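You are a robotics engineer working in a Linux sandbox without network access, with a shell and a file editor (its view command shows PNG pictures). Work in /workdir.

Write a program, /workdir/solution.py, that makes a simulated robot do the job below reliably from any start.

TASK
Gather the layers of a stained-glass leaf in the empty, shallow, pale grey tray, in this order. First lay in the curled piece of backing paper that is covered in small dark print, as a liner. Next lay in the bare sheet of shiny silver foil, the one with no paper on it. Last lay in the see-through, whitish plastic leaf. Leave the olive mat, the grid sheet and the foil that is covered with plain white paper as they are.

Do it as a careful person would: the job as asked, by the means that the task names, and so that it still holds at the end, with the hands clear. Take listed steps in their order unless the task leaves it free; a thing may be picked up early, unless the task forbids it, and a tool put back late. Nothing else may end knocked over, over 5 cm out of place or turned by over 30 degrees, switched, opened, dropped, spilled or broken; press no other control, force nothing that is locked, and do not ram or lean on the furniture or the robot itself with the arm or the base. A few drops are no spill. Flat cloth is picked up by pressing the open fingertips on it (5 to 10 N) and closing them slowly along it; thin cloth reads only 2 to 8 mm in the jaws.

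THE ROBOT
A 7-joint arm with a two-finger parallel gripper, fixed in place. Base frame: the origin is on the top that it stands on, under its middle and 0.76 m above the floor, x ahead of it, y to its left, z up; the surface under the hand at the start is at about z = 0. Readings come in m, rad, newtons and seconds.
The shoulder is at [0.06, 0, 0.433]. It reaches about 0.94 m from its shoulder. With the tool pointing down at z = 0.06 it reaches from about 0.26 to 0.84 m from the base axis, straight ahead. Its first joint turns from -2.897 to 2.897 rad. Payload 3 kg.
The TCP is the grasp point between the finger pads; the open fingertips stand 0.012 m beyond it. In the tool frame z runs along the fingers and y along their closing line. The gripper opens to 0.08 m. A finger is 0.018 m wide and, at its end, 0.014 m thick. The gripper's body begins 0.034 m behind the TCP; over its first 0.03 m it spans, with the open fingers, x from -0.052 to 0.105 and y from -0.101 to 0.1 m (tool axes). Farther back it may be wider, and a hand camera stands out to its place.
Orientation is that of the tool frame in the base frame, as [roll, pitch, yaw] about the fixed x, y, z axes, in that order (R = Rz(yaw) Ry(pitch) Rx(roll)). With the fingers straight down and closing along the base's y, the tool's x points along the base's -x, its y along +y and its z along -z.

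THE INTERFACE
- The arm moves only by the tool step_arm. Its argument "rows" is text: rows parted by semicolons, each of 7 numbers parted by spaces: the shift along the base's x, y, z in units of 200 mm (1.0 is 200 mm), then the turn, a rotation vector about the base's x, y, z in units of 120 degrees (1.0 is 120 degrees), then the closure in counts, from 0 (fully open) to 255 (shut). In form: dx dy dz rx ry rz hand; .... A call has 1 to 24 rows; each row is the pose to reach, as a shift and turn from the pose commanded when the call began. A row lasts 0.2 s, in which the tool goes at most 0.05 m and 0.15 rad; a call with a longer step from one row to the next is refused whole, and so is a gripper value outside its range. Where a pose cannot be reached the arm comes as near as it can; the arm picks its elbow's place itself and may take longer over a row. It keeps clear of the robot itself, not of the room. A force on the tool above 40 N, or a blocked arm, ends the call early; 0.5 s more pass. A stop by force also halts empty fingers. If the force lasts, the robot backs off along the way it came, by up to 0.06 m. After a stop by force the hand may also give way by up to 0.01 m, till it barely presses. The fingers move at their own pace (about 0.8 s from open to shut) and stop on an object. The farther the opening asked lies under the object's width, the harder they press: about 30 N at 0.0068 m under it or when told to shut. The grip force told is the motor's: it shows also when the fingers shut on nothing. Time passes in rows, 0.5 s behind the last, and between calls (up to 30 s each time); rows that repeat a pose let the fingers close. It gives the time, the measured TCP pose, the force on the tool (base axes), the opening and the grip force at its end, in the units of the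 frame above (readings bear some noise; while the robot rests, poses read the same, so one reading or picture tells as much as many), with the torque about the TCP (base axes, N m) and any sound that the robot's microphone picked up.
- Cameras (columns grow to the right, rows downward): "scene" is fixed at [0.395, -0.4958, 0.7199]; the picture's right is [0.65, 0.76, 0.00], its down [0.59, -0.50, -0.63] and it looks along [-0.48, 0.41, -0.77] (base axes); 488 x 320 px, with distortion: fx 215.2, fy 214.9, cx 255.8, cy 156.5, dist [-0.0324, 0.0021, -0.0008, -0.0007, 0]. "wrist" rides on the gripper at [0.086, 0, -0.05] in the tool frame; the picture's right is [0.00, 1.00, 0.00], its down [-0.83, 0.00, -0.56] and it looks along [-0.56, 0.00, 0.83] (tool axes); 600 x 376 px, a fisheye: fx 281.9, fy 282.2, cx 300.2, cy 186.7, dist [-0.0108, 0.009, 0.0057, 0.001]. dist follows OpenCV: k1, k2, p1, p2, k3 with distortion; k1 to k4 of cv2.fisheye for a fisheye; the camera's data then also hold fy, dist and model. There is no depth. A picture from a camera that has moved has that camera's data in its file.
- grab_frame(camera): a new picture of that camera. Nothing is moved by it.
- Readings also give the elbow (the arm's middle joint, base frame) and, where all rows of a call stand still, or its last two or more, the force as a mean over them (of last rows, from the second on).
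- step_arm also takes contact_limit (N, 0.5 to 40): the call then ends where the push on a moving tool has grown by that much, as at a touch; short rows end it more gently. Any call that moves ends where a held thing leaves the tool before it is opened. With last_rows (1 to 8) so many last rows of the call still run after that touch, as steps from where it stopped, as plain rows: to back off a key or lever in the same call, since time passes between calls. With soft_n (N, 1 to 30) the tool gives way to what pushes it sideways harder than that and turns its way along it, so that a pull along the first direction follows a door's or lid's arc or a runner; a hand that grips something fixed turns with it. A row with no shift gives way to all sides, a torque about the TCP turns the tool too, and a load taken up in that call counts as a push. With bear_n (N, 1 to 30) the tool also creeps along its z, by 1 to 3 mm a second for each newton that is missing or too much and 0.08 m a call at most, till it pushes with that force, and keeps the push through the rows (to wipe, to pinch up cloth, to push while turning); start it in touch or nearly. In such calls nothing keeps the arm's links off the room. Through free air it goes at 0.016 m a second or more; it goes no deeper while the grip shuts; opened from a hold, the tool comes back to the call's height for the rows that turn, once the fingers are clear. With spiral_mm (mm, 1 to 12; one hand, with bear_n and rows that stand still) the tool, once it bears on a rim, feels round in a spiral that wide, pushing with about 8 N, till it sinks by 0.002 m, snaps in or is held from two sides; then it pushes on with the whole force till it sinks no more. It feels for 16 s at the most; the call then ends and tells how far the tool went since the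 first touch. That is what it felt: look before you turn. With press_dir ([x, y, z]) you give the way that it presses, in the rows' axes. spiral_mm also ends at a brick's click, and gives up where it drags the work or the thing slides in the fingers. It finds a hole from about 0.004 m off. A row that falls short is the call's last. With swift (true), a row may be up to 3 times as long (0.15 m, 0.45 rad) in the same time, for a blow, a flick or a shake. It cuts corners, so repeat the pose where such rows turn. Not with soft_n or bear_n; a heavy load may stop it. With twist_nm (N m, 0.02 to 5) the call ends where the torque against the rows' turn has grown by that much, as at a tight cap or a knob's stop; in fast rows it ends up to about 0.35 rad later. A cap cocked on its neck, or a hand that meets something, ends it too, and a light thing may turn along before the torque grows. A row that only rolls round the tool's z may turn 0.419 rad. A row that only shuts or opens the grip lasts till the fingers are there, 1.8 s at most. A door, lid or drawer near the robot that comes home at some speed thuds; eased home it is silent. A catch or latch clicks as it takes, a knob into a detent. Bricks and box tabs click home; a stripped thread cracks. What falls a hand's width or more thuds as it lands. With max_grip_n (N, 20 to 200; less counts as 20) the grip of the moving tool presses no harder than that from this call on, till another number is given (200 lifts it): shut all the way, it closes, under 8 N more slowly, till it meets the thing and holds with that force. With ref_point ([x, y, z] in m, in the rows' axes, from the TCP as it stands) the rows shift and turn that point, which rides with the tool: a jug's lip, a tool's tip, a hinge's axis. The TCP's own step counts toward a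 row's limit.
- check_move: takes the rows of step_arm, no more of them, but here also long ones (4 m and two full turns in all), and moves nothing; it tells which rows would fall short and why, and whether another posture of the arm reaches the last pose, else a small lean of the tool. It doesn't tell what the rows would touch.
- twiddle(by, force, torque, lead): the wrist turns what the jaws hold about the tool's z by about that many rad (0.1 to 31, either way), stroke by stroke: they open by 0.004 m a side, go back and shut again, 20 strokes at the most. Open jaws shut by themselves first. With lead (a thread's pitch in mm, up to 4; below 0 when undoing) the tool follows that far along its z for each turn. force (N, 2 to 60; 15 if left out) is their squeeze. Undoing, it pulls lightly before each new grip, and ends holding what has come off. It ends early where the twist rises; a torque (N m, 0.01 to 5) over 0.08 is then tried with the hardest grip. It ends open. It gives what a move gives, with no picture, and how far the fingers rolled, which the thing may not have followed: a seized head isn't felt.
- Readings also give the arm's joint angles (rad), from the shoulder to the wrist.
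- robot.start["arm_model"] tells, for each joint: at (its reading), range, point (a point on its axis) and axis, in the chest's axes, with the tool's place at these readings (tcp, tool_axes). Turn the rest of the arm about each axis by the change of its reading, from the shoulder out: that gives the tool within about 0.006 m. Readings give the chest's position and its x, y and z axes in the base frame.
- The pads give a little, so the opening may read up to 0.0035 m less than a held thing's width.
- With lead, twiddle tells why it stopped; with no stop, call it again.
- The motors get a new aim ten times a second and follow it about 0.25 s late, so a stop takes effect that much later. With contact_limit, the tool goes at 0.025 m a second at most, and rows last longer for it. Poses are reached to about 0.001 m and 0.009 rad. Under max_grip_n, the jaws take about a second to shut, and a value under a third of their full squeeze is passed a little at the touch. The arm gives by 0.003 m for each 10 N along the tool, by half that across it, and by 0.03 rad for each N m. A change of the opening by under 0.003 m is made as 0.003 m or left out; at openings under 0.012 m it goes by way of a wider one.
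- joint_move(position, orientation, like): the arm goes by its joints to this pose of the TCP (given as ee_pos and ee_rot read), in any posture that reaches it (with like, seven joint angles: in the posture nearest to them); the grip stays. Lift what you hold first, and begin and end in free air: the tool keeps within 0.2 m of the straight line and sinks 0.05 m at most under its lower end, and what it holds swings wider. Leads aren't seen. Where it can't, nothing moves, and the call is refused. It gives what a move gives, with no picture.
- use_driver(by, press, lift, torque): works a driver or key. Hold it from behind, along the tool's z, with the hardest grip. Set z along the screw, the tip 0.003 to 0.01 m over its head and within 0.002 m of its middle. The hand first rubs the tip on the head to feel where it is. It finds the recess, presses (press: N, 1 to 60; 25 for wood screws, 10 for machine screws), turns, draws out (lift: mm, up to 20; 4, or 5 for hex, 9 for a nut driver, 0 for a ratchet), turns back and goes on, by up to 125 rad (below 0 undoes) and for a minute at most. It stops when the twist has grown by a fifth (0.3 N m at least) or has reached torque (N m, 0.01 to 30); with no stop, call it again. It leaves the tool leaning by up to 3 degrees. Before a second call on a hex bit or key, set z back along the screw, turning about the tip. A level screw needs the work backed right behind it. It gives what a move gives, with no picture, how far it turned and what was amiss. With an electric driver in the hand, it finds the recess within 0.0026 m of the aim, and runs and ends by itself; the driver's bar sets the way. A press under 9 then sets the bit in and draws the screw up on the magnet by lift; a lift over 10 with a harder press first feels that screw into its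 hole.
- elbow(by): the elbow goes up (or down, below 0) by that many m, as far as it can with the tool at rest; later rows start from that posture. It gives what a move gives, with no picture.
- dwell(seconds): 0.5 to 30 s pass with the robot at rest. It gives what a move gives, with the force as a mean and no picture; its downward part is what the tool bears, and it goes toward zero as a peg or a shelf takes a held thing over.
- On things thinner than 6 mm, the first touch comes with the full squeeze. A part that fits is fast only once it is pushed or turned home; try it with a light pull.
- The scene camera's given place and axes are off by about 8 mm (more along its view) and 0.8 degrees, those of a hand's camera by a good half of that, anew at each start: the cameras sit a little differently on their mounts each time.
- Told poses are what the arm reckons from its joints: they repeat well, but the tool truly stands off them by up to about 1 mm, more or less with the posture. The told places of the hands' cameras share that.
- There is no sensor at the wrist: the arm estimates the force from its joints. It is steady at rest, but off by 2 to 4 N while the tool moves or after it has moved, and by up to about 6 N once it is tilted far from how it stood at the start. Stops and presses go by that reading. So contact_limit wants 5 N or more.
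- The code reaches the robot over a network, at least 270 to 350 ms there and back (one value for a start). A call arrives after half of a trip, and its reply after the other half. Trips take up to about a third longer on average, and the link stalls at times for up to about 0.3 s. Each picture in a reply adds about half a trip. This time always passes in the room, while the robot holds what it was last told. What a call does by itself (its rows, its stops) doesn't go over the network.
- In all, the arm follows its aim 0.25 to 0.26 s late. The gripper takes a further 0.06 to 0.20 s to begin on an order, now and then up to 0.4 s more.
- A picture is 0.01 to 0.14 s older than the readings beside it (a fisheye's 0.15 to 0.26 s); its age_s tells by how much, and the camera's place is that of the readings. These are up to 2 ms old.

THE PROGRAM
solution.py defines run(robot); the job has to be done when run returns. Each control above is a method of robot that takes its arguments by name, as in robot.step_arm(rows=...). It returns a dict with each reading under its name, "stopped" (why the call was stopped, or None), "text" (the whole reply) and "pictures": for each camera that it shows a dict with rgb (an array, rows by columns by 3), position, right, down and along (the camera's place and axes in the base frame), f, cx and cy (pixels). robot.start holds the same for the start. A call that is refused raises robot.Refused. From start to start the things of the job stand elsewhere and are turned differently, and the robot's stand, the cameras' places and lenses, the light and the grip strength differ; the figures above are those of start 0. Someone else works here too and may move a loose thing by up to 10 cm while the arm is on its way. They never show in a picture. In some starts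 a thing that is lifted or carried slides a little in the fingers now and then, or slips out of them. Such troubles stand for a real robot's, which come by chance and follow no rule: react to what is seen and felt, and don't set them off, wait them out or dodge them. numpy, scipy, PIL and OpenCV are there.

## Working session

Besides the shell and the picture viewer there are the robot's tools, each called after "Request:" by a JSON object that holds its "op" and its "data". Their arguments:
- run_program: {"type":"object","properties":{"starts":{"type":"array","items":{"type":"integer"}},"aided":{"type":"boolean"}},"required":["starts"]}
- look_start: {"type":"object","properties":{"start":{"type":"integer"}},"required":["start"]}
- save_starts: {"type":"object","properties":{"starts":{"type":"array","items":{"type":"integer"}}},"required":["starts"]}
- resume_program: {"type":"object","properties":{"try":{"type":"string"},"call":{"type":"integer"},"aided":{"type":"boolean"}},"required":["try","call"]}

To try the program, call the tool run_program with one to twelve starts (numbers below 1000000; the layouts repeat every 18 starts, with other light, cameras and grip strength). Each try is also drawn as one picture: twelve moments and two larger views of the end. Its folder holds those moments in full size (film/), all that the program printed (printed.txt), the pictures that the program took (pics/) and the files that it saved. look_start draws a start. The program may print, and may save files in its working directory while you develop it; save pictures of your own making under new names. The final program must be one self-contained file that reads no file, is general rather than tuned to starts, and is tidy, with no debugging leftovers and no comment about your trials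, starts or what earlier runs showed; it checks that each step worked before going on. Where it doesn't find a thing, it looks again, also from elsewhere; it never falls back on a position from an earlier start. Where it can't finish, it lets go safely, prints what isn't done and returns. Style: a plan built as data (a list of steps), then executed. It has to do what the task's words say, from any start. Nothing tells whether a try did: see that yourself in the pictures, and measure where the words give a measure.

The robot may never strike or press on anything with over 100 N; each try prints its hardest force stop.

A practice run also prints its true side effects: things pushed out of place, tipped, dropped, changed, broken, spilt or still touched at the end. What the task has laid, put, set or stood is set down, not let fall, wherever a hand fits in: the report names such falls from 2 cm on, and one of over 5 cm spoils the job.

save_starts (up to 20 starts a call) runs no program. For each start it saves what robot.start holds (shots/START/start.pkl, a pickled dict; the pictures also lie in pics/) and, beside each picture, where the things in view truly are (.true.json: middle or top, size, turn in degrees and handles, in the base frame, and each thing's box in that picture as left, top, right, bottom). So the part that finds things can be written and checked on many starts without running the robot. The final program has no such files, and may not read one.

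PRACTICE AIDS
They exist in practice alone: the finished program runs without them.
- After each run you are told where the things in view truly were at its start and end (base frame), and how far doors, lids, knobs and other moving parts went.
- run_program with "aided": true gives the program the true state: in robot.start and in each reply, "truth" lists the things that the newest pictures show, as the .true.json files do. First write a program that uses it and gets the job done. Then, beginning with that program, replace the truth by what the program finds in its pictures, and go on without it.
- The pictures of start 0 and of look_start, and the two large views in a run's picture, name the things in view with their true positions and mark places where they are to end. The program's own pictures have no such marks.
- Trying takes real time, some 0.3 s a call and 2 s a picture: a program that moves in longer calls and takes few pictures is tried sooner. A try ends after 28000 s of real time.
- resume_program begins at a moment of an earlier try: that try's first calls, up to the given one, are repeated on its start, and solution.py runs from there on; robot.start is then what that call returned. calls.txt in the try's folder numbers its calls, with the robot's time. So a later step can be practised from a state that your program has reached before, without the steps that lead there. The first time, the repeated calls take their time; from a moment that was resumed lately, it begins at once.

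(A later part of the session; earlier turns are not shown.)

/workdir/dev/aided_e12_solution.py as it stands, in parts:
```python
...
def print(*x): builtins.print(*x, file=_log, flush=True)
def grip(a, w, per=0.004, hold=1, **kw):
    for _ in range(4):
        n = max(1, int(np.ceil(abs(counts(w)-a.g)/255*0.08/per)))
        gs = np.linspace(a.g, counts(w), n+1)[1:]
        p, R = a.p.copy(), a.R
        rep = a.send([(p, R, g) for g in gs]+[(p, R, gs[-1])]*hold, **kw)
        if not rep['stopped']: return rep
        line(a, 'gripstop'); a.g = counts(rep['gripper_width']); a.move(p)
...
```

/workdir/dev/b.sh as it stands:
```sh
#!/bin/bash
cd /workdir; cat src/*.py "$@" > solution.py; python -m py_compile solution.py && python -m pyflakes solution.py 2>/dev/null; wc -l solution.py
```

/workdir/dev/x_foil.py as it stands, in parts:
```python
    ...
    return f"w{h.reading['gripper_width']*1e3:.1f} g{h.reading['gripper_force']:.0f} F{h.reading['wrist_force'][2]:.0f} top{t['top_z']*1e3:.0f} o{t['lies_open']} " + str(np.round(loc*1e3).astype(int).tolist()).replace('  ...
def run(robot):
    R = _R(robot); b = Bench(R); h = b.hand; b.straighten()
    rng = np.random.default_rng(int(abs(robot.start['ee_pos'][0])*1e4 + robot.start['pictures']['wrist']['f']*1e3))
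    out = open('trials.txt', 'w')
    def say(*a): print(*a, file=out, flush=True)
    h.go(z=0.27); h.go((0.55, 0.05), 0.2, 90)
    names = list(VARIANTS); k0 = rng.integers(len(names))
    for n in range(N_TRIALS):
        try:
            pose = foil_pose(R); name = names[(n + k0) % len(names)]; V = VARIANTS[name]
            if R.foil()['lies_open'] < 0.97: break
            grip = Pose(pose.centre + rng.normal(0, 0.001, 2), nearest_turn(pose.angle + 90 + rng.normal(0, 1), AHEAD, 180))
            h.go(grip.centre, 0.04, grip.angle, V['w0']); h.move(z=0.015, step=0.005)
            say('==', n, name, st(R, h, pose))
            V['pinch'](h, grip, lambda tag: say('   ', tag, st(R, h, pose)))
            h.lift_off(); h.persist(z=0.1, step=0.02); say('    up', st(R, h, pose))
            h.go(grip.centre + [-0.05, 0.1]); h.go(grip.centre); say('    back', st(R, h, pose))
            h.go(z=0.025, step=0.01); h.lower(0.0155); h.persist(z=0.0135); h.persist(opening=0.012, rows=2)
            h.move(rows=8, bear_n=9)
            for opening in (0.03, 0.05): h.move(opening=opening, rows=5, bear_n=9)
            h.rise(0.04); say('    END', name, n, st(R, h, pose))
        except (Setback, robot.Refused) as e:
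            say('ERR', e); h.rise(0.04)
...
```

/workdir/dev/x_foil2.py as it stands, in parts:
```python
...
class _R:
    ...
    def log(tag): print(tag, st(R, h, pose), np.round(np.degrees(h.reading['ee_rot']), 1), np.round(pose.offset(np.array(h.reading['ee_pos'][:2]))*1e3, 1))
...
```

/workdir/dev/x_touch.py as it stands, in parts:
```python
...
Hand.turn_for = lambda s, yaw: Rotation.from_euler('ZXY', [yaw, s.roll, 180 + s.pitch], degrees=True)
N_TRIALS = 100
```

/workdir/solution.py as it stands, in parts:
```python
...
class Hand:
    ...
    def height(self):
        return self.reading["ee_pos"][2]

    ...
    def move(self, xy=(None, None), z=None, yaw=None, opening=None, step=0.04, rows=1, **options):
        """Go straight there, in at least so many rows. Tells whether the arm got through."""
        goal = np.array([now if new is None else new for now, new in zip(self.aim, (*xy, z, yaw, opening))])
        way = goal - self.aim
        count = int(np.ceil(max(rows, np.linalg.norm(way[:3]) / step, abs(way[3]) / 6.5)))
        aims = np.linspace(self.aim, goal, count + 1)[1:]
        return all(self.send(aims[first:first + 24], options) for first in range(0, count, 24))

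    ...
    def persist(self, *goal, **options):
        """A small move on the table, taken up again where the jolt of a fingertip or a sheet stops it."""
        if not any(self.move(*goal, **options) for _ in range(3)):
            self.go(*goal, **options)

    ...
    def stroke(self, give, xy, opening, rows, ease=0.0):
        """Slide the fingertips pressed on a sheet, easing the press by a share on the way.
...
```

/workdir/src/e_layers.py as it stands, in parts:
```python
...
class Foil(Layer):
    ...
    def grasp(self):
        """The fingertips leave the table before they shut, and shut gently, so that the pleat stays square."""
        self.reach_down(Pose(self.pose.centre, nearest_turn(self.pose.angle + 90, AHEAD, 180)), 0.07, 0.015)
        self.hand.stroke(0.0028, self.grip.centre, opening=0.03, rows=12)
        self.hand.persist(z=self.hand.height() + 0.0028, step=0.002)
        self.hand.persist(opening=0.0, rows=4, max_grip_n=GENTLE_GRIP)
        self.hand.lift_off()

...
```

```bash
cd /workdir; sed -i 's/AHEAD, 180)), 0.07, 0.015)/AHEAD, 180)), 0.056, 0.015)/; s/self.grip.centre, opening=0.03, rows=12)/self.grip.centre, opening=0.017, rows=12)/' src/e_layers.py; dev/b.sh dev/x_foil.py; python3 - <<'E'
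s=open('/workdir/solution.py').read()
s=s.replace("def run(robot):\n    R = _R","def run(robot):\n    R = _R")
s+='''
N_TRIALS = 1
def raised(w1):
    def f(h, grip, log):
        h.move(max_grip_n=200)
        h.stroke(0.0028, grip.centre, opening=w1, rows=12); log('pleat')
        h.persist(z=h.height()+0.0028, step=0.002); log('raise'); h.persist(opening=0.0, rows=4, max_grip_n=20); log('shut')
    return f
VARIANTS = dict(F=dict(w0=0.056, pinch=raised(0.017)))
'''
open('/workdir/solution.py','w').write(s)
E
python3 -c "import solution"
```

```text
1074 solution.py
```

Request:
{"op": "run_program", "data": {"starts": [312,326,334,313], "aided": true}}

```text
start 312: the program ran to its end; ended at 50 s after 23 calls; force stops 0; side effects: none; picture: runs/071_start312/film.png
truly, at the start (base frame, m): printed backing paper middle [0.298, 0.165, 0.004], its own corners [[0.289, 0.118, 0.01], [0.357, 0.119, 0.001], [0.356, 0.213, 0.0], [0.287, 0.212, 0.01]], 77% lying open; marker tray middle [0.232, 0.519, 0.011], turned 9.0 degrees; flat foil piece middle [0.58, 0.1, 0.0], its own corners [[0.514, 0.045, 0.0], [0.653, 0.055, 0.0], [0.646, 0.155, 0.0], [0.507, 0.145, 0.0]], 100% lying open; uncolored acetate leaf middle [0.135, 0.402, 0.0], its own corners [[0.101, 0.393, 0.0], [0.145, 0.367, 0.0], [0.164, 0.41, 0.0], [0.127, 0.436, 0.0]], 100% lying open; glue bottle middle [-0.05, 0.6, 0.088], turned 0.0 degrees; pencil middle [-0.07, 0.4, 0.004], turned 80.0 degrees; pen pot middle [0.05, 0.585, 0.049], turned 0.0 degrees; glue stick middle [-0.12, 0.61, 0.049], turned 0.0 degrees; eraser middle [-0.12, 0.285, 0.006], turned 15.0 degrees; embossing folder cover middle [-0.3, 0.422, 0.049], turned to -0.0 degrees (shut 0.0, open 99.0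); press bed middle [-0.3, 0.425, 0.04], slid to 0.0 (shut 0.0, open 0.23); tape dispenser middle [-0.27, 0.595, 0.036], turned 0.0 degrees; bone folder middle [0.263, 0.39, 0.003], turned 8.0 degrees; cream card middle [-0.105, 0.14, 0.0], its own corners [[-0.05, 0.068, 0.0], [-0.055, 0.216, 0.0], [-0.16, 0.212, 0.0], [-0.155, 0.064, 0.0]], 100% lying open; press roller middle [-0.415, 0.425, 0.071], turned to 0.0 degrees (shut 0.0, open 360.0); press crank middle [-0.415, 0.299, 0.103], turned to 0.0 degrees (shut 0.0, open 360.0)
truly, at the end (base frame, m): printed backing paper middle [0.298, 0.165, 0.004], its own corners [[0.289, 0.118, 0.01], [0.357, 0.119, 0.001], [0.356, 0.213, 0.0], [0.287, 0.212, 0.01]], 77% lying open; marker tray middle [0.232, 0.519, 0.011], turned 9.0 degrees; flat foil piece middle [0.582, 0.1, 0.002], its own corners [[0.518, 0.045, 0.0], [0.654, 0.056, 0.0], [0.646, 0.156, 0.0], [0.509, 0.144, 0.0]], 100% lying open; uncolored acetate leaf middle [0.135, 0.402, 0.0], its own corners [[0.101, 0.393, 0.0], [0.145, 0.367, 0.0], [0.164, 0.41, 0.0], [0.127, 0.436, 0.0]], 100% lying open; ink pad middle [0.73, 0.125, 0.008], turned 0.0 degrees; brush tip cap middle [0.478, 0.216, 0.007], turned -176.0 degrees; card with a powdered leaf middle [0.585, 0.275, 0.0], its own corners [[0.635, 0.199, 0.0], [0.64, 0.347, 0.0], [0.535, 0.351, 0.0], [0.53, 0.203, 0.0]], 100% lying open; marker middle [0.475, 0.261, 0.007], turned -176.0 degrees; brush tip cap middle [0.457, 0.265, 0.007], turned 9.0 degrees; brush tip cap middle [0.377, 0.229, 0.008], turned -23.0 degrees; wood block stamp middle [0.835, 0.09, 0.014], turned 6.0 degrees; felt ink dauber middle [0.83, 0.16, 0.032], turned 0.0 degrees; marker middle [0.449, 0.31, 0.007], turned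 9.0 degrees; fine tip cap middle [0.47, 0.338, 0.007], turned -176.0 degrees; marker middle [0.384, 0.274, 0.008], turned 5.0 degrees; marker middle [0.413, 0.308, 0.008], turned 176.0 degrees
truly, parts that move: embossing folder cover turns from 0 (shut) to 99 (open) degrees: -0 at the start, -0 to -0 on the way, -0 at the end; press bed slides from 0 (shut) to 230 (open) mm: 0 at the start, 0 to 0 on the way, 0 at the end; press roller turns from 0 (shut) to 360 (open) degrees: 0 at the start, 0 to 0 on the way, 0 at the end; press crank turns from 0 (shut) to 360 (open) degrees: 0 at the start, 0 to 0 on the way, 0 at the end

start 326: the program ran to its end; ended at 45 s after 23 calls; force stops 0; side effects: none; picture: runs/071_start326/film.png
truly, at the start (base frame, m): printed backing paper middle [0.298, 0.165, 0.004], its own corners [[0.289, 0.118, 0.01], [0.357, 0.119, 0.001], [0.356, 0.213, 0.0], [0.287, 0.212, 0.01]], 77% lying open; marker tray middle [0.224, 0.564, 0.011], turned -170.0 degrees; flat foil piece middle [0.58, 0.1, 0.0], its own corners [[0.514, 0.045, 0.0], [0.653, 0.055, 0.0], [0.646, 0.155, 0.0], [0.507, 0.145, 0.0]], 100% lying open; uncolored acetate leaf middle [0.135, 0.402, 0.0], its own corners [[0.101, 0.393, 0.0], [0.145, 0.367, 0.0], [0.164, 0.41, 0.0], [0.127, 0.436, 0.0]], 100% lying open; brush tip cap middle [0.41, 0.263, 0.008], turned 176.0 degrees; marker middle [0.384, 0.274, 0.008], turned 5.0 degrees; brush tip cap middle [0.377, 0.229, 0.008], turned -23.0 degrees; marker middle [0.413, 0.308, 0.008], turned 176.0 degrees; brush tip cap middle [0.457, 0.265, 0.007], turned 9.0 degrees; marker middle [0.449, 0.31, 0.007], turned 9.0 degrees; marker middle [0.475, 0.261, 0.007], turned -176.0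 degrees; fine tip cap middle [0.397, 0.35, 0.008], turned 28.0 degrees; brush tip cap middle [0.478, 0.216, 0.007], turned -176.0 degrees; fine tip cap middle [0.47, 0.338, 0.007], turned -176.0 degrees; fine tip cap middle [0.419, 0.385, 0.007], turned 176.0 degrees; fine tip cap middle [0.437, 0.386, 0.007], turned 9.0 degrees
truly, at the end (base frame, m): printed backing paper middle [0.298, 0.165, 0.004], its own corners [[0.289, 0.118, 0.01], [0.357, 0.119, 0.001], [0.356, 0.213, 0.0], [0.287, 0.212, 0.01]], 77% lying open; marker tray middle [0.224, 0.564, 0.011], turned -170.0 degrees; flat foil piece middle [0.583, 0.1, 0.001], its own corners [[0.518, 0.045, 0.0], [0.655, 0.055, 0.001], [0.647, 0.155, 0.0], [0.51, 0.145, 0.0]], 100% lying open; uncolored acetate leaf middle [0.135, 0.402, 0.0], its own corners [[0.101, 0.393, 0.0], [0.145, 0.367, 0.0], [0.164, 0.41, 0.0], [0.127, 0.436, 0.0]], 100% lying open; ink pad middle [0.73, 0.125, 0.008], turned 0.0 degrees; brush tip cap middle [0.478, 0.216, 0.007], turned -176.0 degrees; card with a powdered leaf middle [0.585, 0.275, 0.0], its own corners [[0.635, 0.199, 0.0], [0.64, 0.347, 0.0], [0.535, 0.351, 0.0], [0.53, 0.203, 0.0]], 100% lying open; marker middle [0.475, 0.261, 0.007], turned -176.0 degrees; brush tip cap middle [0.457, 0.265, 0.007], turned 9.0 degrees; brush tip cap middle [0.41, 0.263, 0.008], turned 176.0 degrees; brush tip cap middle [0.377, 0.229, 0.008], turned -23.0 degrees; wood block stamp middle [0.835, 0.09, 0.014], turned 6.0 degrees; felt ink dauber middle [0.83, 0.16, 0.032], turned 0.0 degrees; marker middle [0.449, 0.31, 0.007], turned 9.0 degrees; fine tip cap middle [0.47, 0.338, 0.007], turned -176.0 degrees; marker middle [0.384, 0.274, 0.008], turned 5.0 degrees

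start 334: the program ran to its end; ended at 44 s after 23 calls; force stops 0; side effects: none; picture: runs/071_start334/film.png
truly, at the start (base frame, m): printed backing paper middle [0.298, 0.165, 0.004], its own corners [[0.289, 0.118, 0.01], [0.357, 0.119, 0.001], [0.356, 0.213, 0.0], [0.287, 0.212, 0.01]], 77% lying open; marker tray middle [0.243, 0.528, 0.011], turned -88.0 degrees; flat foil piece middle [0.58, 0.1, 0.0], its own corners [[0.514, 0.045, 0.0], [0.653, 0.055, 0.0], [0.646, 0.155, 0.0], [0.507, 0.145, 0.0]], 100% lying open; uncolored acetate leaf middle [0.135, 0.402, 0.0], its own corners [[0.101, 0.393, 0.0], [0.145, 0.367, 0.0], [0.164, 0.41, 0.0], [0.127, 0.436, 0.0]], 100% lying open; bone folder middle [0.263, 0.39, 0.003], turned 8.0 degrees; pen pot middle [0.05, 0.585, 0.049], turned 0.0 degrees; grid paper sheet middle [0.198, 0.2, 0.0], its own corners [[-0.018, 0.06, 0.0], [0.414, 0.06, 0.0], [0.414, 0.34, 0.0], [-0.018, 0.34, 0.0]], 100% lying open; white backing paper middle [0.191, 0.195, 0.003], its own corners [[0.13, 0.134, 0.001], [0.221, 0.18, 0.018], [0.257, 0.255, 0.007], [0.11, 0.222, 0.001]], 95% lying open; crinkled foil piece middle [0.186, 0.184, 0.002], its own corners [[0.131, 0.123, 0.0], [0.243, 0.15, 0.004], [0.239, 0.244, 0.004], [0.115, 0.216, 0.001]], 100% lying open; fine tip cap middle [0.397, 0.35, 0.008], turned 28.0 degrees; pencil middle [-0.07, 0.4, 0.004], turned 80.0 degrees; silicone mat middle [0.233, 0.167, 0.001], its own corners [[0.184, 0.074, 0.001], [0.326, 0.118, 0.001], [0.283, 0.26, 0.001], [0.14, 0.216, 0.001]], 100% lying open; marker middle [0.384, 0.274, 0.008], turned 5.0 degrees; fine tip cap middle [0.419, 0.385, 0.007], turned 176.0 degrees; glue bottle middle [-0.05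, 0.6, 0.088], turned 0.0 degrees; lid middle [0.39, 0.59, 0.066], turned 0.0 degrees
truly, at the end (base frame, m): printed backing paper middle [0.298, 0.165, 0.004], its own corners [[0.289, 0.118, 0.01], [0.357, 0.119, 0.001], [0.356, 0.213, 0.0], [0.287, 0.212, 0.01]], 77% lying open; marker tray middle [0.243, 0.528, 0.011], turned -88.0 degrees; flat foil piece middle [0.571, 0.099, 0.003], its own corners [[0.513, 0.047, 0.0], [0.632, 0.051, 0.005], [0.629, 0.151, 0.0], [0.509, 0.147, 0.0]], 100% lying open; uncolored acetate leaf middle [0.135, 0.402, 0.0], its own corners [[0.101, 0.393, 0.0], [0.145, 0.367, 0.0], [0.164, 0.41, 0.0], [0.127, 0.436, 0.0]], 100% lying open; ink pad middle [0.73, 0.125, 0.008], turned 0.0 degrees; brush tip cap middle [0.478, 0.216, 0.007], turned -176.0 degrees; card with a powdered leaf middle [0.585, 0.275, 0.0], its own corners [[0.635, 0.199, 0.0], [0.64, 0.347, 0.0], [0.535, 0.351, 0.0], [0.53, 0.203, 0.0]], 100% lying open; marker middle [0.475, 0.261, 0.007], turned -176.0 degrees; brush tip cap middle [0.457, 0.265, 0.007], turned 9.0 degrees; brush tip cap middle [0.41, 0.263, 0.008], turned 176.0 degrees; brush tip cap middle [0.377, 0.229, 0.008], turned -23.0 degrees; wood block stamp middle [0.835, 0.09, 0.014], turned 6.0 degrees; felt ink dauber middle [0.83, 0.16, 0.032], turned 0.0 degrees; marker middle [0.449, 0.31, 0.007], turned 9.0 degrees; fine tip cap middle [0.47, 0.338, 0.007], turned -176.0 degrees; marker middle [0.384, 0.274, 0.008], turned 5.0 degrees

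start 313: the program ran to its end; ended at 42 s after 23 calls; force stops 0; side effects: none; picture: runs/071_start313/film.png
truly, at the start (base frame, m): printed backing paper middle [0.298, 0.165, 0.004], its own corners [[0.289, 0.118, 0.01], [0.357, 0.119, 0.001], [0.356, 0.213, 0.0], [0.287, 0.212, 0.01]], 77% lying open; marker tray middle [0.205, 0.537, 0.011], turned 1.0 degrees; flat foil piece middle [0.58, 0.1, 0.0], its own corners [[0.514, 0.045, 0.0], [0.653, 0.055, 0.0], [0.646, 0.155, 0.0], [0.507, 0.145, 0.0]], 100% lying open; uncolored acetate leaf middle [0.135, 0.402, 0.0], its own corners [[0.101, 0.393, 0.0], [0.145, 0.367, 0.0], [0.164, 0.41, 0.0], [0.127, 0.436, 0.0]], 100% lying open; bone folder middle [0.263, 0.39, 0.003], turned 8.0 degrees; lid middle [0.39, 0.59, 0.066], turned 0.0 degrees; fine tip cap middle [0.397, 0.35, 0.008], turned 28.0 degrees; alcohol spray bottle trigger middle [0.469, 0.59, 0.18], turned to -0.0 degrees (shut 0.0, open 20.0); fine tip cap middle [0.419, 0.385, 0.007], turned 176.0 degrees; marker middle [0.384, 0.274, 0.008], turned 5.0 degrees; marker middle [0.413, 0.308, 0.008], turned 176.0 degrees; fine tip cap middle [0.437, 0.386, 0.007], turned 9.0 degrees; bead jar middle [0.39, 0.59, 0.034], turned 0.0 degrees; pen pot middle [0.05, 0.585, 0.049], turned 0.0 degrees; grid paper sheet middle [0.198, 0.2, 0.0], its own corners [[-0.018, 0.06, 0.0], [0.414, 0.06, 0.0], [0.414, 0.34, 0.0], [-0.018, 0.34, 0.0]], 100% lying open; marker middle [0.449, 0.31, 0.007], turned 9.0 degrees
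truly, at the end (base frame, m): printed backing paper middle [0.298, 0.165, 0.004], its own corners [[0.289, 0.118, 0.01], [0.357, 0.119, 0.001], [0.356, 0.213, 0.0], [0.287, 0.212, 0.01]], 77% lying open; marker tray middle [0.205, 0.537, 0.011], turned 1.0 degrees; flat foil piece middle [0.581, 0.1, 0.002], its own corners [[0.516, 0.047, 0.003], [0.651, 0.053, 0.002], [0.647, 0.153, 0.001], [0.511, 0.147, 0.002]], 100% lying open; uncolored acetate leaf middle [0.135, 0.402, 0.0], its own corners [[0.101, 0.393, 0.0], [0.145, 0.367, 0.0], [0.164, 0.41, 0.0], [0.127, 0.436, 0.0]], 100% lying open; brush tip cap middle [0.478, 0.216, 0.007], turned -176.0 degrees; ink pad middle [0.73, 0.125, 0.008], turned 0.0 degrees; card with a powdered leaf middle [0.585, 0.275, 0.0], its own corners [[0.635, 0.199, 0.0], [0.64, 0.347, 0.0], [0.535, 0.351, 0.0], [0.53, 0.203, 0.0]], 100% lying open; marker middle [0.475, 0.261, 0.007], turned -176.0 degrees; brush tip cap middle [0.457, 0.265, 0.007], turned 9.0 degrees; brush tip cap middle [0.41, 0.263, 0.008], turned 176.0 degrees; brush tip cap middle [0.377, 0.229, 0.008], turned -23.0 degrees; marker middle [0.449, 0.31, 0.007], turned 9.0 degrees; felt ink dauber middle [0.83, 0.16, 0.032], turned 0.0 degrees; wood block stamp middle [0.835, 0.09, 0.014], turned 6.0 degrees; fine tip cap middle [0.47, 0.338, 0.007], turned -176.0 degrees; marker middle [0.384, 0.274, 0.008], turned 5.0 degrees
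truly, parts that move: alcohol spray bottle trigger turns from 0 (shut) to 20 (open) degrees: -0 at the start, -0 to -0 on the way, -0 at the end
```

```bash
cd /workdir; cat runs/071_*/trials.txt | grep -v "up \|==" | cut -c1-130
```

```text
    pleat w16.4 g0 F10 top23 o0.87 [[-50,-50,0],[50,-51,0],[52,49,0],[-49,51,0]]
    raise w16.2 g0 F2 top25 o0.95 [[-54,-50,0],[54,-50,0],[54,50,0],[-55,50,0]]
    shut w1.6 g19 F2 top27 o0.78 [[-47,-50,0],[47,-49,0],[46,51,0],[-48,50,0]]
    back w1.6 g20 F2 top111 o0.58 [[-34,-50,54],[33,-49,53],[35,51,57],[-31,50,53]]
    END F 0 w49.6 g0 F1 top8 o1.0 [[-66,-50,0],[71,-49,0],[70,51,0],[-68,49,0]]
    pleat w16.6 g0 F9 top23 o0.86 [[-50,-51,0],[51,-49,0],[51,50,0],[-50,50,0]]
    raise w16.5 g0 F0 top25 o0.93 [[-57,-49,0],[52,-50,0],[53,50,0],[-55,50,0]]
    shut w1.7 g22 F0 top26 o0.74 [[-51,-48,0],[42,-52,0],[47,48,0],[-46,51,0]]
    back w1.7 g21 F2 top110 o0.67 [[-49,-49,72],[31,-52,56],[35,48,54],[-43,50,68]]
    END F 0 w49.5 g0 F-1 top11 o1.0 [[-68,-48,3],[67,-52,2],[71,48,1],[-65,52,2]]
    pleat w16.3 g0 F5 top23 o0.87 [[-50,-49,0],[51,-50,0],[52,50,0],[-49,51,0]]
    raise w16.3 g0 F-1 top25 o0.92 [[-52,-49,0],[57,-49,0],[56,51,0],[-51,51,0]]
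    shut w1.6 g23 F0 top26 o0.78 [[-45,-49,0],[49,-50,0],[49,51,0],[-45,50,0]]
    back w1.6 g23 F0 top110 o0.61 [[-31,-50,53],[36,-50,54],[37,50,55],[-32,50,55]]
    END F 0 w49.9 g0 F-0 top8 o1.0 [[-66,-50,0],[72,-50,1],[71,50,0],[-67,50,0]]
    pleat w16.2 g1 F6 top23 o0.85 [[-50,-51,0],[51,-50,0],[51,49,0],[-50,50,0]]
    raise w15.9 g0 F-1 top25 o0.93 [[-55,-50,0],[53,-51,0],[54,49,0],[-54,50,0]]
    shut w1.7 g21 F-2 top26 o0.74 [[-48,-50,0],[46,-50,0],[47,49,0],[-46,50,0]]
    back w1.7 g21 F-0 top112 o0.58 [[-32,-49,53],[35,-50,57],[36,51,57],[-34,52,57]]
    END F 0 w49.6 g0 F-1 top20 o1.0 [[-71,-48,0],[48,-53,5],[53,47,0],[-67,52,0]]
```

```bash
cd /workdir; dev/b.sh; awk 'length>120' solution.py; python3 -c "import solution; print('ok')"; diff solution.py sol_068.py; cp solution.py sol_072.py
```

```text
1025 solution.py
ok
451,452c451,452
<     now, before = (chart.smooth(ramp(veins(one), 0.03, 0.1), 0.003) for one in (chart, earlier))
<     lines = np.maximum(now - before, 0) * tray.covers(chart.places(), np.subtract(TRAY_INSIDE, 0.01))
---
>     known = chart.morph(chart.smooth(ramp(veins(earlier), 0.03, 0.1), 0.002) > 0.3, cv2.MORPH_DILATE, 0.016)
>     lines = ramp(veins(chart), 0.03, 0.1) * (1 - known) * tray.covers(chart.places(), np.subtract(TRAY_INSIDE, 0.01))
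863,864c863,864
<         self.reach_down(Pose(self.pose.centre, nearest_turn(self.pose.angle + 90, AHEAD, 180)), 0.056, 0.015)
<         self.hand.stroke(0.0028, self.grip.centre, opening=0.017, rows=12)
---
>         self.reach_down(Pose(self.pose.centre, nearest_turn(self.pose.angle + 90, AHEAD, 180)), 0.07, 0.015)
>         self.hand.stroke(0.0028, self.grip.centre, opening=0.03, rows=12)
```

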